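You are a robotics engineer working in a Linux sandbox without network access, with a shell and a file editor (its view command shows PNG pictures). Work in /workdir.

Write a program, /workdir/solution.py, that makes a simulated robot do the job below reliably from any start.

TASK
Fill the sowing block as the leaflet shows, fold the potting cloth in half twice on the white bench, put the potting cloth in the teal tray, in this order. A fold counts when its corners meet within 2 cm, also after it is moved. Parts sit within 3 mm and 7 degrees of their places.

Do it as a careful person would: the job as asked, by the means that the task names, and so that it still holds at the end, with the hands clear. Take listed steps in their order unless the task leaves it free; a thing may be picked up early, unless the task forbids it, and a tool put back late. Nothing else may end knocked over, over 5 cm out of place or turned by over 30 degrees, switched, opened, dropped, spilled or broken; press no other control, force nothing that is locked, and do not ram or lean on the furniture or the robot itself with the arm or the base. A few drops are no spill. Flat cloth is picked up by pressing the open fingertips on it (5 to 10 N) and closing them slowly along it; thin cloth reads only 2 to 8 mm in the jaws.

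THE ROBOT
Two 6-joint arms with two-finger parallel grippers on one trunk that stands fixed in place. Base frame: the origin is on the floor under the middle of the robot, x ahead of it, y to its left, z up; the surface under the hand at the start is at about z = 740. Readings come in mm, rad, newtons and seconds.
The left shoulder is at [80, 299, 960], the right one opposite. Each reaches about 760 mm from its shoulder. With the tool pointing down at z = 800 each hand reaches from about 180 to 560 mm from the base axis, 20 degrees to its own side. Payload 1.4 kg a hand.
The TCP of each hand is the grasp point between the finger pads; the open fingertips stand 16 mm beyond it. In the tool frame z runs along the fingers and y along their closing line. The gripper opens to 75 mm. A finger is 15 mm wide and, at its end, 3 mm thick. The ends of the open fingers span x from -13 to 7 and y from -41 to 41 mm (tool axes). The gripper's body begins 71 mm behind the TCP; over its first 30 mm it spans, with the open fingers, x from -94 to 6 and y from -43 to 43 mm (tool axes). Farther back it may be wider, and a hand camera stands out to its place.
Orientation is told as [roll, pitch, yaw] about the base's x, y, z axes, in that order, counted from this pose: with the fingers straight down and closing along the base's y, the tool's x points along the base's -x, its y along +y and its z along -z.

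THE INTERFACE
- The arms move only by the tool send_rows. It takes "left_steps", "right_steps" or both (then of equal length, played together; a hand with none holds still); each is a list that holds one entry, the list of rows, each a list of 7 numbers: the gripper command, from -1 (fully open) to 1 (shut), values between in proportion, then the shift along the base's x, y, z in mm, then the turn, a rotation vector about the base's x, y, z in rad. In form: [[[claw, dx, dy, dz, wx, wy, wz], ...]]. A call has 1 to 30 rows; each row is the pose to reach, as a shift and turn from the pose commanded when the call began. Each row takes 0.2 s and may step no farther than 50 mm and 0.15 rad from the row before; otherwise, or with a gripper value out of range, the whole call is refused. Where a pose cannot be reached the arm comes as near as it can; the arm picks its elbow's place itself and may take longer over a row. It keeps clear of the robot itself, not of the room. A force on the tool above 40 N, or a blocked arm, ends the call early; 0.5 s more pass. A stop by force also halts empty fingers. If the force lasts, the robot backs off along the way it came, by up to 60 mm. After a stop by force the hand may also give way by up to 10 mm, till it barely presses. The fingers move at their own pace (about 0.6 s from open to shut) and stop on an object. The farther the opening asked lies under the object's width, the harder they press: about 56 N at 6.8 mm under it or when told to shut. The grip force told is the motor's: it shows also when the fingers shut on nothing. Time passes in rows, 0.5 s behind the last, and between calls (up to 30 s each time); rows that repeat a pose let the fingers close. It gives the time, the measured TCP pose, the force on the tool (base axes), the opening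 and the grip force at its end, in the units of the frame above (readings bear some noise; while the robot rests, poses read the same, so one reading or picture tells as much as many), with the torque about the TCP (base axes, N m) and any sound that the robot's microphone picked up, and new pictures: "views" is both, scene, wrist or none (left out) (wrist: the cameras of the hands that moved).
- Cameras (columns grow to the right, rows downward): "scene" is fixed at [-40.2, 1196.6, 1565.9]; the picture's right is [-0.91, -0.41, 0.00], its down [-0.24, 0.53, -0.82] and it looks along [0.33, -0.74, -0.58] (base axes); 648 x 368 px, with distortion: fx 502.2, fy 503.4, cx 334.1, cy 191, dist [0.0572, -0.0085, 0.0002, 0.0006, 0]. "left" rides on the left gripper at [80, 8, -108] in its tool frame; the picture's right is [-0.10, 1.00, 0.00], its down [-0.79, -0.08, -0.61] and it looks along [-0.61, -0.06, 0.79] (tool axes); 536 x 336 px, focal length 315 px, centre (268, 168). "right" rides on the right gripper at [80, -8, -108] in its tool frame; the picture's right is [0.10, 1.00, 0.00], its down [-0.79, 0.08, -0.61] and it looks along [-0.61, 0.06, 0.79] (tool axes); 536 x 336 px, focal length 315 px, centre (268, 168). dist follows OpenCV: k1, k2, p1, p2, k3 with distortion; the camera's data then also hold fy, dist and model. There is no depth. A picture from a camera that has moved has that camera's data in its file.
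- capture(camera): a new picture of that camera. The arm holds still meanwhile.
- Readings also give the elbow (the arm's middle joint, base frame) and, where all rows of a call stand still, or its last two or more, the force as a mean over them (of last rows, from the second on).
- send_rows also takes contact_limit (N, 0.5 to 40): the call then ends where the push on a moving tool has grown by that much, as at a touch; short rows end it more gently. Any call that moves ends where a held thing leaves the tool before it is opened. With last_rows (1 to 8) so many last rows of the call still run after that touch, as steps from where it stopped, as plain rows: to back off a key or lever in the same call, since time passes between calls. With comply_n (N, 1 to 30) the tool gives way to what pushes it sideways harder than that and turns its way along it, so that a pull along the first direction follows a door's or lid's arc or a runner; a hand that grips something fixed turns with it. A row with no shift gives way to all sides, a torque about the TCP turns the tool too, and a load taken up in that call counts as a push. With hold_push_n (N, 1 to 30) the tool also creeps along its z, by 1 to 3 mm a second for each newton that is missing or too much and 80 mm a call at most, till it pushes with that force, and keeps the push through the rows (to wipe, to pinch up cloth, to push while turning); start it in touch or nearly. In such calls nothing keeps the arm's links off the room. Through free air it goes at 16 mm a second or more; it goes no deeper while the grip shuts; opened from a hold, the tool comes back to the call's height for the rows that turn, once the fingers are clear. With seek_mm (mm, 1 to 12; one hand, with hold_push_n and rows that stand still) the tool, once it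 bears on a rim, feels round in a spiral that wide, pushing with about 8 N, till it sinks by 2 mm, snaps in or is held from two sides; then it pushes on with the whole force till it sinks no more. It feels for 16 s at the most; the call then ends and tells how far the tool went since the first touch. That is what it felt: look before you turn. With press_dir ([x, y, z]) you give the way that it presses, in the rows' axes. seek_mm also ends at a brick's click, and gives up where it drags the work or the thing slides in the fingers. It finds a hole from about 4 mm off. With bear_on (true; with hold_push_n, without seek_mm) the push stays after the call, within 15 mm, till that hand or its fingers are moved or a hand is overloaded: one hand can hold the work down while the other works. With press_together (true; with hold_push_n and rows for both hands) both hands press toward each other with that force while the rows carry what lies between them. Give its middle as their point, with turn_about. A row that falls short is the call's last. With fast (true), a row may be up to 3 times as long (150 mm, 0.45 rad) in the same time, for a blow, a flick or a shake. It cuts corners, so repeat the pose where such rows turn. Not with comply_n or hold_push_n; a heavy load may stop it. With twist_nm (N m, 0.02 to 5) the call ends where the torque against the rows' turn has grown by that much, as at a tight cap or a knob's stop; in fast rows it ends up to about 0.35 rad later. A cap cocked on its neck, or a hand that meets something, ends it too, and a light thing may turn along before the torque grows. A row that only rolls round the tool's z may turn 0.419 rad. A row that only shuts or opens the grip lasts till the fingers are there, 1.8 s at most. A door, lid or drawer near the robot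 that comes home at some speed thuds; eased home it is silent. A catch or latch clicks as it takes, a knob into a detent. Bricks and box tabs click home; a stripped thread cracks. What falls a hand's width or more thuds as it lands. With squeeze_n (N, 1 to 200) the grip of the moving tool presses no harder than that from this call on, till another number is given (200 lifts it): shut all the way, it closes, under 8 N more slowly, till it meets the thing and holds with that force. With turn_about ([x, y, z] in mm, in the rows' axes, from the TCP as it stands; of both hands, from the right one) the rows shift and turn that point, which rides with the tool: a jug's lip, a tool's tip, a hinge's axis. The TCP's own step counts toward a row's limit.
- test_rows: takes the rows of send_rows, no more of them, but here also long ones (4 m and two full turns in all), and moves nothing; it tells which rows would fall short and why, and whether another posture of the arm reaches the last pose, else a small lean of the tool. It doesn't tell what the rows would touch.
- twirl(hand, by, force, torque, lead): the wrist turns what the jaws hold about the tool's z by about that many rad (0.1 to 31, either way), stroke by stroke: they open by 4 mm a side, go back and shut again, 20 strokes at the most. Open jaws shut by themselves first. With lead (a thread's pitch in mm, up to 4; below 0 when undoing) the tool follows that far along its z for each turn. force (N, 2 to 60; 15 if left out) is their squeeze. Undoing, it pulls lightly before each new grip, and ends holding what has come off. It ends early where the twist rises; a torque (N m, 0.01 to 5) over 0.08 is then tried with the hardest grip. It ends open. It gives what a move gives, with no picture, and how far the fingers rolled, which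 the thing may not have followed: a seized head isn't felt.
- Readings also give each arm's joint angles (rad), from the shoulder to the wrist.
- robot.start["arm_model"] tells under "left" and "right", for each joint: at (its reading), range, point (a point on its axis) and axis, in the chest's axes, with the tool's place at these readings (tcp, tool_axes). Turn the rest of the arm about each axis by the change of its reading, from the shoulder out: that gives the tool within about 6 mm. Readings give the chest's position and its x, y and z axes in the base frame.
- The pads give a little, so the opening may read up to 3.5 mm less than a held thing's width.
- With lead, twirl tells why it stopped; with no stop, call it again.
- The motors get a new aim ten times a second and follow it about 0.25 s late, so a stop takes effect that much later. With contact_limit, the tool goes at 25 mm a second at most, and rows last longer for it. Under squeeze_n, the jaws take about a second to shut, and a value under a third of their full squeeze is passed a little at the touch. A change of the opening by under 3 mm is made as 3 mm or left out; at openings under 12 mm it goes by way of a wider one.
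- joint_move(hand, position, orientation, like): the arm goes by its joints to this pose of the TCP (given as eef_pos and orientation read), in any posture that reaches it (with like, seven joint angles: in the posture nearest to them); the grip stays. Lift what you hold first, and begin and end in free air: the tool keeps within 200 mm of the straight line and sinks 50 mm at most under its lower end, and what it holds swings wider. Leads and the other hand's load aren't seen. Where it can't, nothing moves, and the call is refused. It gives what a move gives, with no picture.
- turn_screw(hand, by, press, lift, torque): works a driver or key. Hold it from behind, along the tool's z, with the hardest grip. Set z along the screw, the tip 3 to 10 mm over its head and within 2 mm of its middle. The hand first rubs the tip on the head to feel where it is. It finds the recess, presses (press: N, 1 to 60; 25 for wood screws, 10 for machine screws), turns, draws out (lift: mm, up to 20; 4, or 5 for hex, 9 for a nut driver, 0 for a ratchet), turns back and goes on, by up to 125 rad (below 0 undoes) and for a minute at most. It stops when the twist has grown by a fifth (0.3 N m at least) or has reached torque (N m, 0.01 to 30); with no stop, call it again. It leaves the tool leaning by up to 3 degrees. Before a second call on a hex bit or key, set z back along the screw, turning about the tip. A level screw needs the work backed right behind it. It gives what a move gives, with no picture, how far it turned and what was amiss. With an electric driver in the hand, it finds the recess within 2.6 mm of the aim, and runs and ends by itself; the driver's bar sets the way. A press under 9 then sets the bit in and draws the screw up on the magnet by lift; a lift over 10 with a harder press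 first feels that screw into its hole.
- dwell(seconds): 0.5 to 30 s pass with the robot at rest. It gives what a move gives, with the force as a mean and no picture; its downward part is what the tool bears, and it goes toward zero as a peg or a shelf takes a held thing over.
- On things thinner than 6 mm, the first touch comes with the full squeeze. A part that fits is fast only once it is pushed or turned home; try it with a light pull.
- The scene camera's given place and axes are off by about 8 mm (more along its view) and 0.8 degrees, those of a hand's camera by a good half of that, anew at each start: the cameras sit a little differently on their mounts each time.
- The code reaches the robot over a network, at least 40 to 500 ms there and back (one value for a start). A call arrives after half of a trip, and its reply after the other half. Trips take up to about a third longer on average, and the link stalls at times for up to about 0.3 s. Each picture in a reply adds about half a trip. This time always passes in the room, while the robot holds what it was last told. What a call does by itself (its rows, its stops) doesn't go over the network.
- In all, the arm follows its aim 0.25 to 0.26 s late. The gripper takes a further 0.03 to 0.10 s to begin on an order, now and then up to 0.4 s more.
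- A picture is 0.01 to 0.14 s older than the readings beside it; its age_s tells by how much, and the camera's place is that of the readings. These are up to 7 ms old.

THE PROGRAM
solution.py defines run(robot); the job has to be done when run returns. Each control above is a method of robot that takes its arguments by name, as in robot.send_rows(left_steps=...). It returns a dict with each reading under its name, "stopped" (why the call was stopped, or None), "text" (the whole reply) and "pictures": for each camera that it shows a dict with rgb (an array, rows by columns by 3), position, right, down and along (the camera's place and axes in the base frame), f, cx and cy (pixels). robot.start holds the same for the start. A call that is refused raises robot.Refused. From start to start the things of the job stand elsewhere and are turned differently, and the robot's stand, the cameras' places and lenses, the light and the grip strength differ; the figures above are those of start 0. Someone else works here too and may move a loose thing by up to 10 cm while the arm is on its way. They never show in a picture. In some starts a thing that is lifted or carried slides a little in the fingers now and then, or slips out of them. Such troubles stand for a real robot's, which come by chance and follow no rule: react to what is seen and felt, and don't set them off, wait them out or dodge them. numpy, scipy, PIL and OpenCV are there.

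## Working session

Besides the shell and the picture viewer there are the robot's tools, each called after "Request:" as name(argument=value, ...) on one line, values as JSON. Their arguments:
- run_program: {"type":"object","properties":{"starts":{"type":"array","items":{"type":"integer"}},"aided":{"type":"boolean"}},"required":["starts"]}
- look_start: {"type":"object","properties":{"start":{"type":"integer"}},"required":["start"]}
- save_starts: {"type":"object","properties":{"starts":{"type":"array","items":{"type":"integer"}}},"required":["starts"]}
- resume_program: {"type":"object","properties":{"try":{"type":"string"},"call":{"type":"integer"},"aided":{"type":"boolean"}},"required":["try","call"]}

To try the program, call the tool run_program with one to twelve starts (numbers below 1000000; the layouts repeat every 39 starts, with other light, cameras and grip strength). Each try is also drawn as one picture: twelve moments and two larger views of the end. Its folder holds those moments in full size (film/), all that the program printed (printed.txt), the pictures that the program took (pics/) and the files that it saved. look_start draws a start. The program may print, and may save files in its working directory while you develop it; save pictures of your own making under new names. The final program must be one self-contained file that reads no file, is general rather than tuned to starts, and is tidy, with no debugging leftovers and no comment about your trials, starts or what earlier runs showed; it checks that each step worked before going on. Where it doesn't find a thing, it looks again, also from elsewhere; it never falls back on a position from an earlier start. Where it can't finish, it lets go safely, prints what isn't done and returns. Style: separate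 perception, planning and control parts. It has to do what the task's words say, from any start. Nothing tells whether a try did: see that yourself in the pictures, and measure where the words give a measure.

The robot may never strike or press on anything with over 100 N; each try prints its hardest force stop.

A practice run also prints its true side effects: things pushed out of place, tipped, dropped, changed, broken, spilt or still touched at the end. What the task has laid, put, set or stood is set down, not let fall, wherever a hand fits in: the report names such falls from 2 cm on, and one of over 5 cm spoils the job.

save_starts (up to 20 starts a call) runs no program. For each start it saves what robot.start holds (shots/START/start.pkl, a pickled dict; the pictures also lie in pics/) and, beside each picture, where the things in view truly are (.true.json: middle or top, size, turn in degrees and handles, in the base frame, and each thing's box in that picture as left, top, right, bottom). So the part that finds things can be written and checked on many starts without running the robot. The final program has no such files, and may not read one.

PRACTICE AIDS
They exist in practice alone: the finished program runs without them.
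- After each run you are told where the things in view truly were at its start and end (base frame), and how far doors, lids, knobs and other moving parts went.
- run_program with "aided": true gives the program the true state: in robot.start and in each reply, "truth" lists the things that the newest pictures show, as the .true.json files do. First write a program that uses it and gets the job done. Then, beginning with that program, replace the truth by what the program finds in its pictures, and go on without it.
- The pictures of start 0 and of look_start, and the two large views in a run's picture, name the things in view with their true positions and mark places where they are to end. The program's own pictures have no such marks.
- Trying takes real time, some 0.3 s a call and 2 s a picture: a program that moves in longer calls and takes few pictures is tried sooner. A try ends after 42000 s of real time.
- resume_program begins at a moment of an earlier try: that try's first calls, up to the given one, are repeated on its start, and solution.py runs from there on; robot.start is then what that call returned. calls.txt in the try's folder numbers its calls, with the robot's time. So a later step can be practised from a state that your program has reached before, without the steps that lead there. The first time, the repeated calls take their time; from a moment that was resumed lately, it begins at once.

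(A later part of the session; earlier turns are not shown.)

```bash
cd /workdir; cat src/46_folds.py; cat src/78_fold.py
```

```text
# ======================================================================================================
# Planning: work on the cloth
# ======================================================================================================

def border_of(low, high, count=7):
    """Points around a level rectangle."""
    points = grid_of(np.linspace(low[0], high[0], count), np.linspace(low[1], high[1], count), [0])
    return points[(np.isin(points[:, 0], (low[0], high[0]))) | np.isin(points[:, 1], (low[1], high[1]))]


class Site:
    """The bench's front edge and the things around the cloth: the filled block, the tray and the leaflet behind the block."""

    def __init__(self, edge, block, tray):
        self.edge, self.tray = edge, tray
        leaning = pose_of([block[0, 3] + 80, 0, BENCH], about(1, 20 * DEG)) @ pose_of([100, 330, 100])
        self.boxes = {"block": (block, np.r_[Block.HALF, 72]), "tray": (tray, np.r_[Tray.OUTER.half, Tray.RIM - BENCH]),
                      "leaflet": (leaning, np.array([100, 400, 200]))}

    def room(self, points, names=None):
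        distances = [box_distance(apply(np.linalg.inv(pose), points), half)
                     for name, (pose, half) in self.boxes.items() if names is None or name in names]
        return np.minimum.reduce(distances)

    def strains(self, rig, tools, gap, names=None):
        """How far tool poses go past the comfortable limits of an arm and its surroundings; 2 is too far."""
        kinematics, joints = rig.kinematics, rig.joints_for(tools, 1)
        miss = np.linalg.norm(rig.tool(joints)[..., :3, 3] - tools[..., :3, 3], axis=-1)
        past = np.maximum(kinematics.LIMITS[:, 0] + [0.05, 0.05, 0.2, 0.05, 0.05, 0.07] - joints, joints - kinematics.LIMITS[:, 1] + 0.06)
        balls = Hand.balls(gap)
        balls = balls[balls[:, 2] < -10][::3]
        centres = apply(tools, balls[:, :3])
        room = np.minimum(self.room(centres, names), centres[..., 2] - BENCH + 6) - balls[:, 3]
        others = np.stack([(miss - 4) / 3, (14 - body_clearance(kinematics, joints, gap)) / 4, (12 - room.min(-1)) / 4], -1)
        return np.maximum(np.concatenate([past / [0.02, 0.02, 0.08, 0.025, 0.02, 0.025], others], -1), 0), joints


def best_values(rate, seeds, steps):
    """Least squares over stacked trials; rate gives strains and dislikes. Returns values and their worst strain."""
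    def misses(trials):
        return np.concatenate([part.reshape(len(trials), -1) for part in rate(trials)], 1)

    def slopes(values):
        table = misses(values + np.r_[np.zeros((1, len(steps))), np.diag(steps * 0.02)])
        return (table[1:] - table[0]).T / (steps * 0.02)

    fits = [least_squares(lambda values: misses(values[None])[0], seed, slopes, x_scale=steps, max_nfev=40, ftol=1e-3) for seed in seeds]
    values = min(fits, key=lambda fit: fit.cost).x
    return values, rate(values[None])[0].max()


def leaving(tool):
    """The way out of the laid cloth: back along the fingers, then up."""
    back = tool @ pose_of([0, 0, -35])
    return np.stack([back, shifted(back, 85 * UP)], -3)


class Fold:
    """Both hands pinch up a ridge across the cloth, lift it till the two halves hang, and lay these down trailing.

    The ridge's frame has y along the ridge and x toward the half that ends on top. The values of a plan are the
    place and yaw of that frame at the end and, for both hands, the tilt along the ridge at the pinch and
    afterwards, and the lean toward the trailing cloth when lifted, at touchdown and at the end.
    """

    SKIM = 50.0

    def __init__(self, site, rigs, spots, facings, gaps, trailing, half):
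        self.site, self.rigs, self.gaps, self.half = site, rigs, gaps, half
        along = unit(np.cross(spots[0] - spots[1], UP))
        self.ridge = frame_at(np.mean(spots, 0), heading(along * np.sign(along @ trailing)))
        self.offsets = apply(np.linalg.inv(self.ridge), spots)[:, 1]
        self.yaws = np.sign(self.offsets) * facings * 90 * DEG
        hang = half[0] - 24
        high, slope = hang + 45, 20 + (hang - 47) / np.tan(37 * DEG)
        self.touchdown = slope + self.SKIM + 10
        # Share of the way to the laying frame, x in it, height, step apart, share of the second tilt and of the three leans.
        self.stations = np.array([
            [0, 0, 110, 40, 0, 0, 0, 0], [0, 0, 45, 0, 0, 0, 0, 0], [0, 0, 0, 0, 0, 0, 0, 0], [0, 0, high, 0, 0.2, 1, 0, 0],
            [1, self.touchdown, high, 0, 1, 0, 1, 0], [1, self.touchdown, hang + 10, 0, 1, 0, 1, 0],
            [1, slope + self.SKIM, hang - 20, 0, 1, 0, 0.9, 0.1], [1, slope, hang - 25, 0, 1, 0, 0.7, 0.3],
            [1, 20, 22, 0, 1, 0, 0, 1], [1, 0, 8, 0, 1, 0, 0, 1]])

    def between(self, first, counts):
        """So many stations on each leg from the given station on."""
        legs = zip(self.stations[first:], self.stations[first + 1:], counts)
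        return np.concatenate([np.linspace(start, end, count + 1)[1:] for start, end, count in legs])

    def frames(self, values, stations):
        start, share = place_of(self.ridge), stations[:, 0]
        end = values[..., None, :3] + about(2, values[..., 2])[..., None, :, 0] * (stations[:, 1] / np.maximum(share, 1e-9))[:, None]
        turn = wrap(end[..., 2] - start[2])
        frames = frame_at(start + (end - start) * share[:, None], start[2] + turn * share)
        return shifted(frames, stations[:, 2:3] * UP)

    def tools(self, values, stations):
        frames, courses = self.frames(values, stations), []
        for hand, (offset, yaw) in enumerate(zip(self.offsets, self.yaws)):
            tilts, leans = values[..., 3 + hand:7:2], values[..., 7 + hand::2]
            tilt = tilts[..., :1] + (tilts[..., 1:] - tilts[..., :1]) * stations[:, 4]
            axes = frames[..., :3, :3] @ about(1, -leans @ stations[:, 5:8].T) @ about(2, yaw) @ about(1, np.pi - tilt)
            tips = frames[..., :3, 3] + frames[..., :3, 1] * (offset + np.sign(offset) * stations[:, 3:4])
            courses.append(Hand.on_tips(tips, axes))
        return courses

    def strains(self, values):
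        stations = np.r_[self.stations[:1], self.between(0, (1, 1, 2, 5, 1, 1, 1, 2, 1))]
        parts, balls = [], []
        for rig, gap, tools in zip(self.rigs, self.gaps, self.tools(values, stations)):
            strains, joints = self.site.strains(rig, np.concatenate([tools, leaving(tools[:, -1])], 1), gap)
            parts.append(strains)
            balls.append(arm_balls(rig.kinematics, joints))
        frames, width = self.frames(values, stations), self.half[1]
        hanging = apply(frames[:, 4:10], grid_of([0], np.linspace(-width, width, 7), [35 - self.stations[3, 2]]))
        swept = apply(frames[:, -1], border_of([-10, -width], [self.touchdown + 15, width], 9))
        laid = apply(frames[:, -1], border_of([-10, -width], [self.half[0] - 10, width], 2))
        cloth = [(18 - room_between(*balls)) / 4, (25 - self.site.room(hanging, ("block", "leaflet"))) / 10,
                 (6 - self.site.room(swept)) / 12, (self.site.edge + 4 - laid[..., 0]) / 8, (TRUNK_HALF[0] + 20 - swept[..., 0]) / 15]
        return np.concatenate([np.maximum(part, 0).reshape(len(values), -1) for part in parts + cloth], 1)

    def plan(self, liked, leeway, steadiness):
        """The values nearest to the liked ones that the arms can carry out; steadiness is the leeway between the two tilts."""
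        def rate(values):
            return self.strains(values), np.c_[(values - liked) / leeway, (values[:, 5:7] - values[:, 3:5]) / steadiness]

        self.values, strain = best_values(rate, liked + leeway * np.array([[0], [0.7], [-0.7]]), leeway)
        return strain


def first_fold(site, rigs, cloth, shifts=(-3, -3), reach=(126, -134), leans=(20, 20)):
    """Across the open cloth's middle, laid away from the robot: the far half ends below, and its hem peeps out."""
    spots = apply(cloth.frame, [[shifts[0], reach[0], 0], [shifts[1], reach[1], 0]])
    fold = Fold(site, rigs, spots, np.array([-1, -1]), (48, 48), -cloth.frame[:3, 0], Cloth.OPEN.half)
    liked = np.r_[max(site.edge + 175, 420), -60, np.array([180, 12, 12, 12, 12, 0, 0, 0, 0, *leans]) * DEG]
    return fold, fold.plan(liked, np.r_[20, 70, np.array([6, 6, 6, 8, 8, 10, 10, 10, 10, 8, 8]) * DEG], 3 * DEG)


def second_fold(site, rigs, strip, shifts=(-2, -1), insets=(28, 10), gaps=(48, 48), lean=36):
    """Across the strip's middle, with one hand by the first fold and one on the lower hem, laid toward the robot."""
    fold_side, open_side = apply(np.linalg.inv(strip.frame), strip.points)[[12, 2], 0]
    spots = apply(strip.frame, [[fold_side + insets[0], shifts[0], 0], [open_side - insets[1], shifts[1], 0]])
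    fold = Fold(site, rigs, spots, np.array([-1, -1]), gaps, strip.frame[:3, 1], Cloth.STRIP.half[::-1])
    liked = np.r_[max(site.edge + 30, 310), strip.frame[1, 3], np.array([0, 24, 24, 24, 24, 0, 0, 0, 0, lean, lean]) * DEG]
    return fold, fold.plan(liked, np.r_[40, 40, np.array([20, 6, 6, 8, 8, 15, 15, 15, 15, 8, 8]) * DEG], 3 * DEG)


class Slide:
    """One hand presses its open fingertips on the cloth and takes it along an arc over the bench.

    The spot is chosen so that a plain pull there gives the wanted turn, since a twist makes the layers slip. The
    values of a plan are the cloth's place and yaw at the end, the spot and the hand's yaw in the cloth's frame,
    and the hand's tilt at the start and at the end.
    """

    def __init__(self, site, rig, cloth, low, high):
        self.site, self.rig, self.start, self.half = site, rig, place_of(cloth.frame), cloth.outline.half
        self.low, self.high = np.array(low), np.array(high)

    def frames(self, values, shares):
        turn = wrap(values[..., 2:3] - self.start[2])
        chord = ((values[..., :2] - self.start[:2]) @ [1, 1j])[..., None]
        part = chord * np.exp(0.5j * turn * (shares - 1)) * shares * np.sinc(shares * turn / 2 / np.pi) / np.sinc(turn / 2 / np.pi)
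        return frame_at(self.start[:2] + np.stack([part.real, part.imag], -1), self.start[2] + turn * shares)

    def tools(self, values, shares):
        hands = self.frames(values, shares) @ pose_of(values[..., None, 3:6] * [1, 1, 0], about(2, values[..., 5:6]))
        tilt = values[..., 6:7] + (values[..., 7:8] - values[..., 6:7]) * shares
        return Hand.on_tips(hands[..., :3, 3], hands[..., :3, :3] @ about(1, np.pi - tilt))

    def strains(self, values):
        shares = np.linspace(0, 1, 6)
        tools = self.tools(values, shares)
        arm = self.site.strains(self.rig, np.concatenate([tools, shifted(tools[:, [0, -1]], 110 * UP)], 1), Hand.OPEN)[0]
        tips = values[:, None, 3:5] + about(2, values[:, 5])[:, None, :2, 1] * [[39], [-39]]
        border = apply(self.frames(values, shares), border_of(-self.half, self.half, 9))
        room, ahead = self.site.room(border), border[..., 0] - self.site.edge
        parts = [arm, (self.low - tips) / 4, (tips - self.high) / 4, (np.minimum(room[:, :1], 10) - room) / 8,
                 (np.minimum(ahead[:, :1], 0) - ahead) / 25]
        return np.concatenate([np.maximum(part, 0).reshape(len(values), -1) for part in parts], 1)

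    def dislikes(self, values):
        """The twist that the fingertips must add to the pull, and how far they are from the cloth's leading side."""
        turn, radius = wrap(values[:, 2] - self.start[2]), 0.54 * np.linalg.norm(self.half)
        way = (values[:, :2] - self.start[:2]) @ [1, 1j] * np.exp(-1j * (self.start[2] + turn / 2)) / np.sinc(turn / 2 / np.pi)
        effort = np.hypot(np.abs(way), turn * radius) + 5
        pull = np.conj(values[:, 3:5] @ [1, 1j]) * way
        return np.c_[(turn * radius**2 - pull.imag) / effort / 25, (0.8 * self.half.min() * np.abs(way) - pull.real) / effort / 70]

    def plan(self, goal, leeway):
        """The plan that comes nearest to the goal's place and yaw; gives its cost and its worst strain."""
        def rate(values):
            return self.strains(values), np.c_[(values[:, :3] - goal) / leeway, self.dislikes(values), values[:, 6:] / (35 * DEG)]

        turn = wrap(goal[2] - self.start[2])
        facing = heading((goal[:2] + self.start[:2]) / 2 - self.rig.kinematics.base[:2]) - self.start[2] - turn / 2
        seeds = [np.r_[goal, 0, 0, facing + swing, 0.2, 0.2] for swing in (0, -0.8, 0.8)]
        self.values, strain = best_values(rate, seeds, np.r_[leeway, 30, 30, 0.3, 0.2, 0.2])
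        return sum((part**2).sum() for part in rate(self.values[None])), strain


def best_slide(site, rigs, cloth, goal, leeway):
    """The better arm's slide toward the goal, with the fingertips on all layers and off the springy folds."""
    half = cloth.outline.half
    low, high = 30 - half, half - 30
    if cloth.outline is not Cloth.OPEN:
        low[0] += 15
    if cloth.outline is Cloth.PACKET:
        high[1] -= 15
    slides = [Slide(site, rig, cloth, low, high) for rig in rigs]
    ratings = [slide.plan(goal, leeway) for slide in slides]
    best = ratings.index(min(ratings))
    return slides[best], ratings[best][1]


class Haul:
    """A hand grips the packet across its last fold, raises that edge and trails the rest over the tray's rim.

    The goal is the packet's frame in the tray. The values of a plan are the hand's tilt along the fold at the grip
    and at the end, and its lean toward the trailing cloth.
    """

    GAP, HIGH = 50.0, 65.0
    LEAN, BITE, SIDE = 40 * DEG, (-6, 20), 0

    def __init__(self, site, rig, packet, goal, facing):
        self.site, self.rig, self.facing = site, rig, facing
        fold = packet.frame @ pose_of([apply(np.linalg.inv(packet.frame), packet.points[12])[0], self.SIDE, 0])
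        goal = goal @ pose_of([0, self.SIDE, 0])
        # The frame, x and height of the lower fingertip, the gap, and the share of the second tilt and lean.
        stations = [(fold, self.BITE[0] - 25, 110, self.GAP, 0), (fold, self.BITE[0] - 20, 35, self.GAP, 0), (fold, self.BITE[0], 1, self.GAP, 0),
                    (fold, self.BITE[1], 1, 0, 0), (fold, 0, self.HIGH, 0, 0.1), (goal, 85, self.HIGH, 0, 0.5), (goal, -25, self.HIGH, 0, 0.9),
                    (goal, -66, 30, 0, 1), (goal, -70, 12, 0, 1)]
        self.frames = np.array([frame @ pose_of([x, 0, z]) for frame, x, z, _, _ in stations])
        self.gaps, self.shares = np.array([station[3:] for station in stations]).T

    def tools(self, values):
        tilt, lean = (values[..., k:k + 1] + (values[..., k + 1:k + 2] - values[..., k:k + 1]) * self.shares for k in (0, 2))
        leaning = self.frames[:, :3, :3] @ about(1, -lean)
        tips = self.frames[:, :3, 3] + leaning[..., 0] * self.gaps[:, None] / 2
        tools = Hand.on_tips(tips, leaning @ about(2, self.facing * np.pi / 2) @ about(1, np.pi - tilt))
        return np.concatenate([tools, leaving(tools[..., -1, :, :])], -3)

    def plan(self):
        """Gives the cost and the worst strain of the best plan."""
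        def rate(values):
            tools = self.tools(values)
            strains = [self.site.strains(self.rig, tools[:, :3], self.GAP)[0], self.site.strains(self.rig, tools[:, 3:], 20, ("block", "leaflet"))[0]]
            return np.concatenate(strains, 1), np.c_[(values - liked) / leeway, (values[:, 1] - values[:, 0]) / (15 * DEG)]

        liked, leeway = np.array([0, 0, self.LEAN, 28 * DEG]), np.array([25, 25, 3, 10]) * DEG
        self.values, strain = best_values(rate, [liked, liked + leeway * [1, 1, 0, -1]], leeway)
        return sum((part**2).sum() for part in rate(self.values[None])), strain


def best_haul(site, rig, packet):
    """The best haul into the tray, or None if the packet lies badly for it, and the place and yaw where it lies well."""
    plans = []
    for quarter, facing in itertools.product(range(4), (1, -1)):
        goal = frame_at(site.tray[:2, 3], heading(site.tray[:3, 0]) + quarter * np.pi / 2)
        if goal[1, 0] > 0.5:
            start = apply(goal, [240, 0, 0])
            start[0] = np.clip(start[0], site.edge + 130, 520)
            place = np.r_[start[:2], heading(start - apply(goal, [85, 0, 0]))]
            ready = abs(wrap(heading(packet.frame[:3, 0]) - heading(packet.frame[:3, 3] - apply(goal, [85, 0, 0])))) < 20 * DEG
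            ready &= abs(wrap(heading(packet.frame[:3, 0]) - heading(goal[:3, 0]))) < 40 * DEG
            haul = Haul(site, rig, packet if ready else Trace(Cloth.PACKET, frame_at(place, place[2]), packet.offsets), goal, facing)
            cost, strain = haul.plan()
            plans.append((cost + 3 * ~ready + (wrap(place[2] - heading(goal[:3, 0])) / (20 * DEG))**2, haul if ready and strain < 2 else None, place))
    return min(plans, key=lambda plan: plan[0])[1:]


class Folding:
    """Folds the cloth twice and takes it to the tray."""

    HOLDING = 0.7
    OPTIONS={1:{},2:{}}  # DEV

    def __init__(self, workplace):
        self.workplace, self.body, self.watch = workplace, workplace.body, Watch(workplace)
        self.rigs = [arm.rig for arm in self.body.arms]
        self.cloth = None

    def hover(self, courses, gaps):
        """Bring the hands above the cloth, one after the other, and down to the second pose of their courses.

        Tells whether the cloth is still in its place.
        """
        for arm in self.body.arms:
            if len(courses) > 1 or arm not in courses:
                self.workplace.park(arm)
        for (arm, course), gap in zip(courses.items(), gaps):
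            self.body.travel(arm, arm.rig.joints_for(course[0]), gap)
        self.body.follow_all({arm: course[1:2] for arm, course in courses.items()}, 20, rest=1)
        if self.watch.unmoved(courses, self.cloth):
            return True
        self.rise(courses)
        return False

    def rise(self, arms):
        self.body.follow_all({arm: [shifted(arm.goal, max(CARRY_HEIGHT + 15 - arm.goal[2, 3], 1) * UP)] for arm in arms}, 15)

    def let_go(self, arms, gap=25.0):
        self.body.play({arm: arm.wanted[None] for arm in arms}, dict.fromkeys(arms, gap), rest=1, touching=True)
        self.body.follow_all({arm: leaving(arm.goal) for arm in arms}, 12)

    def slide(self, goal, leeway):
        """Take the cloth toward a place and yaw, as far as an arm can, and see where it has got to."""
        slide, strain = best_slide(self.watch.site, self.rigs, self.cloth, np.array(goal), np.array(leeway))
        say('slide',self.rigs.index(slide.rig),round(strain,1),slide.values/[1,1,DEG,1,1,DEG,DEG,DEG])  # DEV
        if strain > 2.5:
            raise Failure("no hand can shift the cloth")
        arm, frame = self.body.arms[self.rigs.index(slide.rig)], self.cloth.frame
        ends = slide.tools(slide.values, np.array([0.0, 1.0]))
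        tools = slide.tools(slide.values, np.linspace(0, 1, len(poses_between(*ends, 7, 0.06)) + 1))
        if self.hover({arm: shifted(tools[0], np.outer([110, 45], UP))}, [Hand.OPEN]):
            press = Press(self.body, {arm: tools[0]}, 6)
            press.slide(arm, tools)
            press.ease()
            self.rise([arm])
            frame = frame_at(slide.values, slide.values[2])
        self.cloth = self.watch.find_cloth(self.cloth.outline, frame)
        SHOT('slid')  # DEV

    def carry_out(self, fold, force):
        """Tells whether the hands got to take the cloth."""
        arms = self.body.arms

        def courses(stations):
            return dict(zip(arms, fold.tools(fold.values, stations)))

        if not self.hover(courses(fold.stations[:2]), fold.gaps):
            return False
        press = Press(self.body, {arm: course[0] for arm, course in courses(fold.stations[2:3]).items()}, force)
        press.pinch()
        press.ease()
        lift = fold.between(2, (12,))
        self.body.follow_all(courses(lift[:1]), 8, touching=True, rest=1)
        SHOT('pinched')  # DEV
        if min(arm.gap for arm in arms) < self.HOLDING:
            self.let_go(arms)
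            return False
        self.body.follow_all(courses(np.r_[lift[1:], fold.between(3, (22,))]), 45)
        SHOT('hang')  # DEV
        self.body.follow_all(courses(fold.between(4, (3, 3, 4, 12, 3))), 45)
        SHOT('laid')  # DEV
        self.let_go(arms)
        return True

    def fold(self, plan, goal, leeway, force, folded):
        """Slide the cloth to where it can be folded as planned, and fold it into the given outline."""
        for attempt in range(7):
            fold, strain = plan(self.watch.site, self.rigs, self.cloth)
            miss = place_of(self.cloth.frame) - goal
            say('plan',round(strain,1),np.round(fold.values/np.r_[1,1,[DEG]*11]).astype(int).tolist())  # DEV
            if strain > 1 + 0.2 * attempt or abs(wrap(miss[2])) > 13 * DEG:
                self.slide(goal, leeway)
            elif self.carry_out(fold, force):
                self.cloth = self.watch.find_cloth(folded, frame_at(fold.values, fold.values[2]) @ pose_of([folded.half[0] - 12, 0, 0]))
                SHOT('fold')  # DEV
                return
            else:
                self.cloth = self.watch.find_cloth(self.cloth.outline, self.cloth.frame)
        raise Failure("the hands do not get hold of the cloth")

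    def haul(self, haul):
        """Tells whether the hand got to take the packet."""
        arm, tools = self.workplace.right, haul.tools(haul.values)
        say('haul',haul.facing,haul.values/DEG)  # DEV
        if not self.hover({arm: tools[:2]}, [haul.GAP]):
            return False
        self.body.follow(arm, [shifted(tools[2], 5 * UP)], 10, rest=1)
        self.body.settle(arm, shifted(tools[2], 5 * UP), Hand.TIP * UP, 1.5, 2)
        self.body.follow(arm, tools[2:3], 5, touching=True)
        closing = np.array([nudged(tools[2], twist_between(*tools[2:4]) * share) for share in np.linspace(0.1, 1, 10)])
        self.body.play({arm: arm.rig.joints_for(closing)}, {arm: 0.0}, rest=2, touching=True)
        self.body.grip(arm, 0.0)
        SHOT('gripped')  # DEV
        if getattr(self,'trial',0): self.let_go([arm],40.); return True  # DEV
        self.body.follow(arm, tools[4:-2], 12)
        SHOT('in')  # DEV
        self.let_go([arm], 30.0)
        return True

    def put_away(self):
        for _ in range(7):
            self.watch.find_tray()
            haul, place = best_haul(self.watch.site, self.workplace.right.rig, self.cloth)
            if haul is None:
                self.slide(place, [40, 40, 6 * DEG])
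            elif self.haul(haul):
                self.cloth = self.watch.find_cloth(Cloth.PACKET, haul.frames[-1] @ pose_of([70, 0, 0]))
                SHOT('tray')  # DEV
                return
            else:
                self.cloth = self.watch.find_cloth(Cloth.PACKET, self.cloth.frame)
        raise Failure("the cloth does not get into the tray")

    def run(self):
        self.cloth = self.watch.survey()
        SHOT('start')  # DEV
        edge = self.watch.edge
        self.fold(lambda *a: first_fold(*a, **self.OPTIONS[1]), np.array([max(edge + 180, 460), -40, 0]), [15, 100, 8 * DEG], 12, Cloth.STRIP)
        self.fold(lambda *a: second_fold(*a, **self.OPTIONS[2]), np.array([max(edge + 175, 430), 0, -90 * DEG]), [30, 50, 6 * DEG], 15, Cloth.PACKET)
        self.put_away()
```

```bash
cd /workdir; cat dev/ch.py; cat dev/x6.py; cat dev/cw.py; cat dev/t54.py
```

```text
class Hybrid(Fold):
    """left hand clamps the tube across, right hand pinches the band"""
    def prepare(s,gap=30,bite=12,out=7,t0=10,end=48,dz=14):
        s.gap,s.bite=gap,bite; s.facing=np.sign(s.offsets[0])
        # pitch, dz, outward lean of the tube hand
        s.stations=np.c_[s.stations,[[t0,0,out],[t0,0,out],[t0,0,out],[t0,dz,15],[t0,dz,15],[t0,dz,15],[t0+6,dz,15],[t0+15,dz,15],[end,dz*.5,15],[end,0,15]]]
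    def tools(s,values,stations):
        courses=Fold.tools(s,values,stations); frames=s.frames(values,stations); sg=s.facing; pitch,dz,out=stations[:,8:].T
        axes=frames[...,:3,:3]@about(1,-pitch*DEG)@about(2,-sg*np.pi/2)@about(1,np.pi-out*DEG)@about(2,-sg*np.pi/2)
        tips=frames[...,:3,3]+frames[...,:3,1]*(s.offsets[0]+sg*stations[:,3])[:,None]+dz[:,None]*UP
        return [Hand.on_tips(tips,axes),courses[1]]
def hybrid_fold(site,rigs,strip,shifts=(-2,-1),inset=17,lean=36,**k):
    fold_side,open_side=apply(np.linalg.inv(strip.frame),strip.points)[[12,2],0]
    spots=apply(strip.frame,[[fold_side+k.get('bite',12),shifts[0],0],[open_side-inset,shifts[1],0]])
    fold=Hybrid(site,rigs,spots,np.array([-1,-1]),(k.get('gap',30),48),strip.frame[:3,1],Cloth.STRIP.half[::-1]); fold.prepare(**k)
    liked=np.r_[max(site.edge+30,320),strip.frame[1,3],np.array([0,24,24,24,24,0,0,0,0,lean,lean])*DEG]
    return fold,fold.plan(liked,np.r_[40,40,np.array([20,6,6,8,8,6,15,6,15,8,8])*DEG],3*DEG)
_carry=Folding.carry_out
def carry2(self,fold,force):
    if self.cloth.outline is Cloth.OPEN: return _carry(self,fold,force)
    arms=left,right=self.body.arms; body=self.body; courses=lambda st:dict(zip(arms,fold.tools(fold.values,st))); how=self.how
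    if not self.hover(courses(fold.stations[:2]),fold.gaps): return False
    at={a:c[0] for a,c in courses(fold.stations[2:3]).items()}; out=fold.ridge[:3,1]*np.sign(fold.offsets[0])
    if isinstance(fold,Hybrid):
        p=Press(body,{left:at[left]},6); p.slide(left,np.array([shifted(at[left],-out*k*.8) for k in range(6)]),0.); p.pinch(); p.ease(); SHOT('gripped')
        body.follow(left,[shifted(at[left],8*UP)],8,touching=True)
        p=Press(body,{right:at[right]},force); p.pinch(); p.ease()
    elif how.get('first'):
        p=Press(body,{right:at[right]},force); p.pinch(); p.ease(); body.follow(right,[shifted(at[right],how['first']*UP)],8,touching=True); SHOT('gripped')
        p=Press(body,{left:at[left]},force); p.pinch(); p.ease()
    else:
        q=Press(body,{right:at[right]},force); d=how['roll']
        body.follow(left,[shifted(at[left],out*d+16*UP)],12,rest=1); body.settle(left,shifted(at[left],out*d+16*UP),Hand.TIP*UP,1.,3)
        body.follow(left,[shifted(at[left],out*d*.3+9*UP),shifted(at[left],4*UP)],5,rest=1)
        p=Press.__new__(Press); p.body,p.force=body,force; body.follow(left,[at[left]],6,touching=True); p.joints={left:left.wanted,**q.joints}; p.bear(force,rest=2); SHOT('gripped'); p.pinch(); p.ease()
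    lift=fold.between(2,(12,))
    if isinstance(fold,Hybrid): lift[:,9]=fold.stations[3,9]
    body.follow_all(courses(lift[:1]),8,touching=True,rest=1); SHOT('pinched')
    if min(a.gap for a in arms)<self.HOLDING: self.let_go(arms); raise Failure('missed')
    body.follow_all(courses(np.r_[lift[1:],fold.between(3,(22,))]),45); SHOT('hang')
    body.follow_all(courses(fold.between(4,(3,3,4,12,3))),45); SHOT('laid')
    self.let_go(arms); return True
Folding.carry_out=carry2
_second=second_fold
def second_fold(*a,hybrid=0,**k): return hybrid_fold(*a,**k) if hybrid else _second(*a,**k)
def vary(F,v):
    F.how=v.pop('h',{}); F.OPTIONS={1:v.pop('f',{}),2:v}; F.put_away=lambda:None
def _run(self):
    self.cloth=self.watch.survey(); SHOT('start'); edge=self.watch.edge
    self.fold(lambda *a:first_fold(*a,**self.OPTIONS[1]),np.array([max(edge+180,460),-40,0]),[15,100,8*DEG],12,Cloth.STRIP)
    self.fold(lambda *a:second_fold(*a,**self.OPTIONS[2]),np.array([max(edge+175,420),-30,-90*DEG]),[30,30,6*DEG],15,Cloth.PACKET)
Folding.run=_run
D=dict; A=D(hybrid=1); B1=D(insets=(28,17),h=D(first=10)); B2=D(insets=(10,17),h=D(roll=20))
V={16:A,55:A,94:A,133:A,172:B1,211:B1,11:B1,13:B1,250:B2,12:B2,6:B2,4:B2}
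FARM={16:(309.1,319.4),55:(306.4,332.4),94:(301.1,256.2),133:(279.7,277.1),172:(293.9,264.8),211:(303.7,253.7),250:(324.6,272.0)}
ints=lambda a:' '.join('%d'%round(v) if v==v else '-' for v in np.ravel(a))
def setup(robot):
    global SHOT
    robot,W=begin(robot); F=Folding(W); T=robot.T; F.robot=robot
    F.number=next((k for k,v in FARM.items() if np.abs(np.array(robot.start['left_eef_pos'][:2])-v).max()<1.5),W.number)
    W.places={p:pose_of([*T[p.name]['centre'][:2],BENCH]) for p in PARTS if p.name in T}; init=Site.__init__
    def site(s,*a):
        init(s,*a); s.boxes['block']=(s.boxes['block'][0],np.r_[Block.HALF,15]); s.boxes.update({p.name:(P,np.array([16,16,80])) for p,P in W.places.items() if P[1,3]<260})
    Site.__init__=site
    def shot(tag):
        W.body.read(robot.dwell(seconds=.5)); robot.capture(camera='scene'); t=T['potting cloth']; C=np.array(t['own_corners']); n=_CLOCK[0]
        if tag in('pinched','hang','laid','gripped','in'):
            for a in W.body.arms: robot.capture(camera=a.side)
        say('SHOT',tag,n,' '.join('%d,%d,%d'%tuple(c-[0,0,740]) for c in C),'top',int(t['top_z']-740),'g',W.left.gap,W.right.gap)
        if tag in('start','slid','fold','tray'):
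            c=F.cloth; D=apply(np.linalg.inv(c.frame),C)[:,:2]; kind={Cloth.OPEN:'O',Cloth.STRIP:'S',Cloth.PACKET:'P'}[c.outline]
            d=lambda i,j:np.linalg.norm(C[i]-C[j]); sp=0 if kind=='O' else max(d(0,3),d(1,2)) if kind=='S' else max(d(i,j) for i in range(4) for j in range(4))
            say('RESULT',kind,tag,round(sp),'at',ints(place_of(c.frame)/[1,1,DEG]),'|',' '.join('%d,%d'%tuple(np.round(p)) for p in D)); say('OFFS',kind,' | '.join(map(ints,c.offsets.reshape(4,5))))
    SHOT=shot; return F
def run(robot):
    F=setup(robot); v=dict(V[F.number]); say('RESULT',v); vary(F,v)
    try: F.run()
    except Exception: say('RESULT FAILED',traceback.format_exc()[-300:]); SHOT('end')
import sys; sys.argv=['x']; exec(open('/workdir/dev/fake.py').read().split("if __name__")[0])
n=16; l=LAY[n]; r=Fake(n); F=S.setup(r); W=F.workplace; F.watch.edge=160; t=l['tray']; F.watch.tray=S.Trace(S.Tray.OUTER,S.frame_at(t[:2],t[2]*S.DEG),np.zeros(20))
for x,y,a in (410,-20,-90),(410,-30,-103),(420,-30,-90),(400,-30,-90):
    f,st=S.hybrid_fold(F.watch.site,F.rigs,S.Trace(S.Cloth.STRIP,S.frame_at([x,y],a*S.DEG),np.zeros(20))); print(round(st,1),f.strains(f.values[None]).argmax(),np.round(f.values/np.r_[1,1,[S.DEG]*11]))
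```

```bash
cd /workdir; cat src/60_control.py src/64_press.py src/76_watch.py; cat dev/build.sh dev/devhead.py dev/lg.sh dev/t52.py
```

```text
# ======================================================================================================
# Control
# ======================================================================================================

class Arm:
    """One arm's readings and commands. The command leads the wanted joints by the lag that friction causes.

    The load is a list of hulls in the tool frame.
    """

    FRICTION = np.array([1.5, 4.0, 2.0, 0.7, 1.0, 1.2]) / 1000
    STIFFNESS = np.array([80.0, 80.0, 80.0, 12.0, 12.0, 12.0]) * 1000

    def __init__(self, start, side):
        self.side, self.rig = side, Rig(start, side)
        self.kinematics = self.rig.kinematics
        self.touching = True
        self.read(start)
        self.take_stock()
        self.opening, self.load = self.gap, []

    def read(self, reply):
        self.joints = self.kinematics.inverse(read_pose(reply, self.side))
        self.gap = reply[self.side + "_finger_gap"]
        self.force = np.array(reply[self.side + "_contact_force"])
        if not self.touching:
            self.lag = self.command - self.joints

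    def take_stock(self):
        """Go on from where the arm stands, as the robot does after a call that ended early."""
        self.command, self.lag, self.drift = self.joints, np.zeros(6), np.zeros(6)

    @property
    def pose(self):
        return self.rig.tool(self.joints)

    @property
    def balls(self):
        return arm_balls(self.kinematics, self.joints)

    @property
    def wanted(self):
        return self.command - self.lag

    @property
    def goal(self):
        return self.rig.tool(self.wanted)

    def bearing(self, joints, force):
        """How far the soft joints must be led past their values for the fingertips to press down with a force."""
        def height(values):
            return apply(self.kinematics.forward(values), Hand.TIP * UP)[..., 2]

        return force * (height(joints)[..., None] - height(joints[..., None, :] + 1e-4 * np.eye(6))) / 1e-4 / self.STIFFNESS

    def rows(self, commands, gaps):
        origin = self.kinematics.forward(self.command)
        return [[float(np.clip(1 - 2 * gap / Hand.OPEN, -1, 1)), *map(float, twist_between(origin, pose))]
                for pose, gap in zip(self.kinematics.forward(commands), gaps)]


class Body:
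    """Moves the arms and takes their pictures."""

    def __init__(self, robot):
        self.robot = robot
        self.left, self.right = self.arms = Arm(robot.start, "left"), Arm(robot.start, "right")

    def other(self, arm):
        return self.right if arm is self.left else self.left

    def read(self, reply):
        for arm in self.arms:
            arm.read(reply)
        return reply

    def play(self, ways, gaps=None, rest=0, touching=False, **options):
        """Lead arms through wanted joint values while their fingers go evenly to new gaps.

        Tells whether all rows ran. In free air the lag is measured anew at the end.
        """
        count = max(len(way) for way in ways.values())
        tracks = {}
        for arm, way in ways.items():
            way = np.r_[way, np.repeat(way[-1:], count + rest - len(way), 0)]
            ahead = way[np.minimum(np.arange(len(way)) + 1, len(way) - 1)] - np.r_[[arm.wanted], way[:-1]]
            lags = []
            for step in ahead:
                drift = np.where(np.abs(step) > 0.0004, np.sign(step), arm.drift)
                arm.lag, arm.drift = arm.lag + arm.FRICTION * (drift - arm.drift), drift
                lags.append(arm.lag)
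            gap = (gaps or {}).get(arm, arm.opening)
            tracks[arm] = way + lags, np.interp(np.arange(1, len(way) + 1), [0, count], [arm.opening, gap])
        for first in range(0, count + rest, 30):
            part = {arm: (commands[first:first + 30], widths[first:first + 30]) for arm, (commands, widths) in tracks.items()}
            steps = {arm.side + "_steps": [arm.rows(*part[arm])] for arm in part}
            reply = self.robot.send_rows(views="none", **steps, **options)
            for arm, (commands, widths) in part.items():
                arm.command, arm.opening, arm.touching = commands[-1], widths[-1], touching
            self.read(reply)
            if reply["stopped"] or "out of reach" in reply["text"]:
                for arm in part:
                    arm.take_stock()
                return False
        return True

    def allows(self, arm, poses):
        """Whether the robot finds these tool poses within its reach and clear of itself."""
        rows = arm.rows(arm.rig.joints_for(poses), [arm.opening] * len(poses))
        return "short" not in self.robot.test_rows(**{arm.side + "_steps": [rows]})["text"]

    def follow_all(self, courses, step=30.0, gaps=None, **options):
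        """Move tools in straight lines through equally many poses each, in step with each other."""
        stops = np.array([[arm.goal, *poses] for arm, poses in courses.items()])
        lines = np.concatenate([poses_between(stops[:, k], stops[:, k + 1], step) for k in range(stops.shape[1] - 1)])
        return self.play({arm: arm.rig.joints_for(lines[:, k]) for k, arm in enumerate(courses)}, gaps, **options)

    def follow(self, arm, poses, step=30.0, **options):
        return self.follow_all({arm: poses}, step, **options)

    def travel(self, arm, joints, gap=None):
        """Go from one raised posture to another."""
        if np.abs(joints - arm.wanted).max() < 0.02 and gap in (None, arm.opening):
            return True
        way = high_way(arm.kinematics, arm.wanted, joints, arm.load, self.other(arm).balls)
        return self.play({arm: way}, None if gap is None else {arm: gap}, rest=1)

    def settle(self, arm, pose, point, across=0.6, upright=2.0, tries=6):
        """Correct the arm till a point that rides with the tool is where the pose puts it; tells whether it is.

        Small level misses are left to the wrist, whose friction throws the tool off least.
        """
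        for _ in range(tries):
            miss = apply(arm.pose, point) - apply(pose, point)
            say('   settle',miss,twist_between(pose,arm.pose)[3:]/DEG)  # DEV
            if np.hypot(*miss[:2]) < across and abs(miss[2]) < upright:
                return True
            steps = np.eye(6)[3:5] * 0.001
            slopes = (apply(arm.rig.tool(arm.joints + steps), point) - apply(arm.pose, point)).T
            turns = np.linalg.solve(slopes[:2], -0.85 * miss[:2])
            if abs(miss[2] + slopes[2] @ turns) < upright and np.abs(turns).max() < 25:
                self.play({arm: (arm.wanted + turns @ steps)[None]}, rest=1)
            else:
                self.follow(arm, [nudged(arm.pose, 0.8 * twist_between(arm.pose, pose))], 3.0, rest=1)
        return False

    def grip(self, arm, gap, force=200):
        """Open or shut the fingers, and tell the gap that they reach."""
        self.play({arm: arm.wanted[None]}, {arm: gap}, rest=1, touching=True, squeeze_n=force)
        return arm.gap

    def look(self, arm):
        """A picture taken at rest."""
        for _ in range(3):
            before = arm.pose
            self.read(self.robot.dwell(seconds=0.5))
            if np.abs(twist_between(before, arm.pose) * [1, 1, 1, 150, 150, 150]).max() < 1.0:
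                break
        other = [centre + radius * grid_of(*[[-1, 1]] * 3) for centre, radius in zip(*self.other(arm).balls)]
        return View(self.robot.capture(camera=arm.side)["pictures"][arm.side], arm.rig, arm.joints, arm.gap, arm.load, other)


class Press:
    """Fingertips that bear on cloth with a set force, from tool poses on it."""

    def __init__(self, body, tools, force):
        self.body, self.force = body, force
        above = {arm: shifted(tool, 10 * UP) for arm, tool in tools.items()}
        body.follow_all({arm: [tool] for arm, tool in above.items()}, 18, rest=1)
        for arm, tool in above.items():
            body.settle(arm, tool, Hand.TIP * UP, 1.0, 4)
        body.follow_all({arm: [tool] for arm, tool in tools.items()}, 6, touching=True)
        self.joints = {arm: arm.wanted for arm in tools}
        self.bear(force, rest=2)

    def bear(self, force, gaps=None, rest=0):
        ways = {arm: np.linspace(arm.wanted, joints + arm.bearing(joints, force), 6)[1:] for arm, joints in self.joints.items()}
        self.body.play(ways, gaps, rest, touching=True)

    def slide(self, arm, tools, gap=None):
        """Take the cloth along through closely spaced tool poses."""
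        way = arm.rig.joints_for(tools)
        way += self.joints[arm] - way[0]
        done = self.body.play({arm: way + arm.bearing(way, self.force)}, None if gap is None else {arm: gap}, rest=2, touching=True)
        self.joints[arm] = way[-1] if done else arm.joints
        return done

    def pinch(self):
        """Shut the fingers slowly. The cloth shifts in them as it buckles, which may end a call; then they go on."""
        for _ in range(4):
            count = max(1, int(min(arm.opening for arm in self.joints) / 7))
            ways = {arm: np.tile(joints + arm.bearing(joints, self.force), (count, 1)) for arm, joints in self.joints.items()}
            if self.body.play(ways, dict.fromkeys(ways, 0.0), rest=3, touching=True, squeeze_n=200):
                break
            self.bear(self.force, {arm: arm.gap for arm in ways}, rest=1)

    def ease(self):
        self.bear(0.0)


class Watch:
    """Keeps track of the cloth, the tray and the bench's front edge with the right camera."""

    AREA = grid_of(np.arange(190, 760, 30), np.arange(-620, 200, 30), [BENCH])

    def __init__(self, workplace):
        self.workplace, self.body, self.arm = workplace, workplace.body, workplace.right
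        self.edge, self.tray = TRUNK_HALF[0], None

    @property
    def site(self):
        return Site(self.edge, self.workplace.block, self.tray.frame @ pose_of((BENCH - Cloth.TOP) * UP))

    def chart(self, views, height=Cloth.TOP + 1):
        block = apply(self.workplace.block, Block.hull())
        return Chart([(view, self.workplace.usable(view) * view.free_of([block, *view.other])) for view in views], height)

    def look_over(self, points, count, taken=()):
        workplace, arm = self.workplace, self.arm
        workplace.park(workplace.left)
        postures = workplace.lookouts[arm].covering(points, 0.0, count, [view.joints for view in taken], steep=1.0)
        return [workplace.look_from(arm, joints) for joints in shortest_tour(arm.joints, postures)]

    def search(self, name, find, points, views, needed):
        """Look till enough of an outline is seen: around where it was last, or else all over the bench."""
        for _ in range(4):
            views += self.look_over(points, 3, views)
            trace = find(views)
            say('  search',name,trace and (place_of(trace.frame)/[1,1,DEG],trace.seen,round(trace.misfit,1)))  # DEV
            if trace is not None and trace.seen >= needed:
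                return trace
            points = self.AREA if trace is None else trace.points
        if trace is None or trace.seen < 0.5:
            raise Failure(f"the {name} was not found")
        return trace

    def find_tray(self, views=()):
        def find(views):
            chart = self.chart(views, Tray.RIM)
            return chart.find(chart.teal, Tray.OUTER, self.edge)

        self.tray = self.search("teal tray", find, self.AREA if self.tray is None else self.tray.points, list(views), 0.7)

    def find_cloth(self, outline, frame):
        """The cloth, which is expected in this shape and near this frame."""
        def find(views):
            chart = self.chart(views)
            self.last=chart  # DEV
            return chart.find(chart.cloth, outline, self.edge, None if outline is Cloth.OPEN else heading(frame[:3, 0]))

        return self.search("potting cloth", find, apply(frame, outline.points * 1.15), [], 0.85)

    def survey(self):
        """Find the edge and the tray; gives the open cloth."""
        views = self.look_over(self.AREA, 4)
        views += self.look_over(self.AREA[(self.AREA[:, 0] < 380) & (self.AREA[:, 1] > -400)], 2, views)
        self.edge = self.chart(views).front_edge()
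        self.find_tray(views)
        chart = self.chart(views)
        cloth = chart.find(chart.cloth, Cloth.OPEN, self.edge)
        return self.find_cloth(Cloth.OPEN, frame_at([450, 0], 0) if cloth is None else cloth.frame)

    def unmoved(self, arms, cloth):
        """Whether the hovering hands' cameras show the cloth where it was traced. Raised folds hide what is behind them."""
        chart = self.chart([self.body.look(arm) for arm in arms])
        normals = cloth.outline.normals @ cloth.frame[:3, :3].T
        flat = np.arange(20) // 5 < {Cloth.OPEN: 4, Cloth.STRIP: 2, Cloth.PACKET: 1}[cloth.outline]
        inside, outside = cloth.points - 9 * normals, (cloth.points + 12 * normals)[flat]
        wrong = np.r_[chart.at(chart.bare, inside) > 0.5, chart.at(chart.cloth, outside) > 0.8]
        seen = chart.at(chart.seen, np.r_[inside, outside]) > 0.99
        say('  unmoved',np.flatnonzero(wrong&seen),seen.sum())  # DEV
        return (wrong & seen).sum() < max(3, 0.15 * seen.sum())
#!/bin/bash
# build.sh [experiment.py] : dev build with recorder;  build.sh final : tidy build
cd /workdir
if [ "$1" = final ]; then cat src/*.py | grep -v '# DEV$' > solution.py; else
cat src/*.py dev/devhead.py > dev/lib.py
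if [ -n "$1" ]; then (cd dev; cat lib.py cals.py "$@") > solution.py; else cat dev/lib.py dev/devrun.py > solution.py; fi; fi
python3 -m py_compile solution.py
import pickle, time, traceback
_TXT=open('log.txt','w'); _CLOCK=[0,0]; LIMIT=[1300]
def say(*a): print(f'[{_CLOCK[0]} {_CLOCK[1]:.0f}s]',*a,file=_TXT,flush=True)
np.set_printoptions(precision=2,suppress=True,linewidth=200)
class Recorder:
    def __init__(s,robot):
        s.robot=robot; s.start=robot.start; s.Refused=robot.Refused; s.f=open('log.pkl','wb'); pickle.dump(('start',{},robot.start),s.f); s.T={}; s.note(robot.start)
    def note(s,r):
        for t in r.get('truth',[]): s.T.setdefault(t['name'],{}).update(t)
    def __getattr__(s,n):
        def call(**k):
            r=getattr(s.robot,n)(**k); pickle.dump((n,k,r),s.f); s.f.flush(); _CLOCK[0]+=1; _CLOCK[1]=r.get('time_s',_CLOCK[1]); s.note(r); s.last=r
            if _CLOCK[1]>LIMIT[0]: LIMIT[0]=1e9; raise TimeoutError('dev limit')
            if r.get('stopped') or (n=='send_rows' and 'out of reach' in r['text']): say('STOP',r['stopped'] or [l[:5]+l[l.find('(row'):] for l in r['text'].split(chr(10)) if 'out of reach' in l])
            return r
        return call
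def mark(view,tag,outline=None,pose=None,usable=None,pts=()):
    im=(view.edges**2-8).clip(0,255)
    if usable is not None: im[usable<.5]=im[usable<.5]*[1,.75,1]+[20,0,20]
    im=im.clip(0,255).astype(np.uint8)
    if outline is not None: pts=apply(pose,outline(apply(np.linalg.inv(pose),view.camera[:3,3]))[0])
    for u in (view.project(np.array(pts))+.5 if len(pts) else ()):
        if 0<=u[0]<im.shape[1] and 0<=u[1]<im.shape[0]: im[int(u[1]),int(u[0])]=(0,255,255)
    cv2.imwrite(f'm{_CLOCK[0]:04d}_{tag}.jpg',np.ascontiguousarray(im[::-1,::-1,::-1]),[1,92])
SHOT=lambda tag:None
#!/bin/bash
# lg.sh RUN [pattern] : compact logs
for d in /workdir/runs/$1_start*; do echo "== ${d##*_start}"; grep -v settle $d/log.txt | grep -E "${2:-.}" | cut -c1-${3:-170} | sed 's/^\[[0-9]* [0-9]*s\] *//; s/SHOT //; s/; the commanded.*//'; done
"""t52.py RUN: per start, c0-c3 / c1-c2 / c2-c3 (x along the trailing cloth, y toward the tubes) at each stage"""
from t38 import *; import re,sys,glob
I=lambda D:'%3d,%3d %3d,%3d %3d,%3d'%tuple(np.round(np.r_[D[0]-D[3],D[1]-D[2],D[2]-D[3]]))
for d in sorted(glob.glob(f'/workdir/runs/{sys.argv[1]}_start*')):
    run=d.split('/')[-1]; log=open(d+'/log.txt').read(); L=calls(run); c=pickle.load(open(d+'/cal.pkl','rb')); st=L[0][2]; rigs={}
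    for s in('left','right'): rigs[s]=Rig(st,s); rigs[s].errors,rigs[s].mount=c['rigs'][s]
    sh=list(re.finditer(r'SHOT (\S+) (\d+) (.*) top (\d+) g (.*)',log)); ks=[i for i,m in enumerate(sh) if m.group(1)=='hang']
    print(run[9:],re.sub("[' ]",'',re.search(r'RESULT (\{.*)',log).group(1)),end=' ')
    if len(ks)<2: print('no fold 2'); continue
    k=ks[-1]; out=[]; F=None; print('gaps',sh[k].group(5),'lean',re.findall(r'plan .*, (-?\d+, -?\d+)\]',log)[-1])
    for i in (k,k+1):
        n=int(sh[i].group(2)); r=L[n-1][2]; C=np.array([t for t in L[n][2].get('truth',r['truth']) if t['name']=='potting cloth'][0]['own_corners'])
        a,b=(apply(rigs[s].tool(rigs[s].kinematics.inverse(read_pose(r,s))),[0,0,16]) for s in('left','right')); F=pose_of(b*[1,1,0]+740*UP,about(2,heading(a-b)-np.pi/2))
        D=apply(np.linalg.inv(F),C)
        if i==k: D[:,0]=-D[:,2]
        out.append(I(D[:,:2]))
    res=[(m.group(1),m.group(2),np.array([eval(p) for p in m.group(3).split()])) for m in re.finditer(r'RESULT P (\S+) (\d+) at.*\| (.*)',log)]
    for tag,sp,D in [r for j,r in enumerate(res) if j==0 or r[0]=='tray']: out.append(I(D)+' ='+sp)
    print('    '+' |'.join(out))
```

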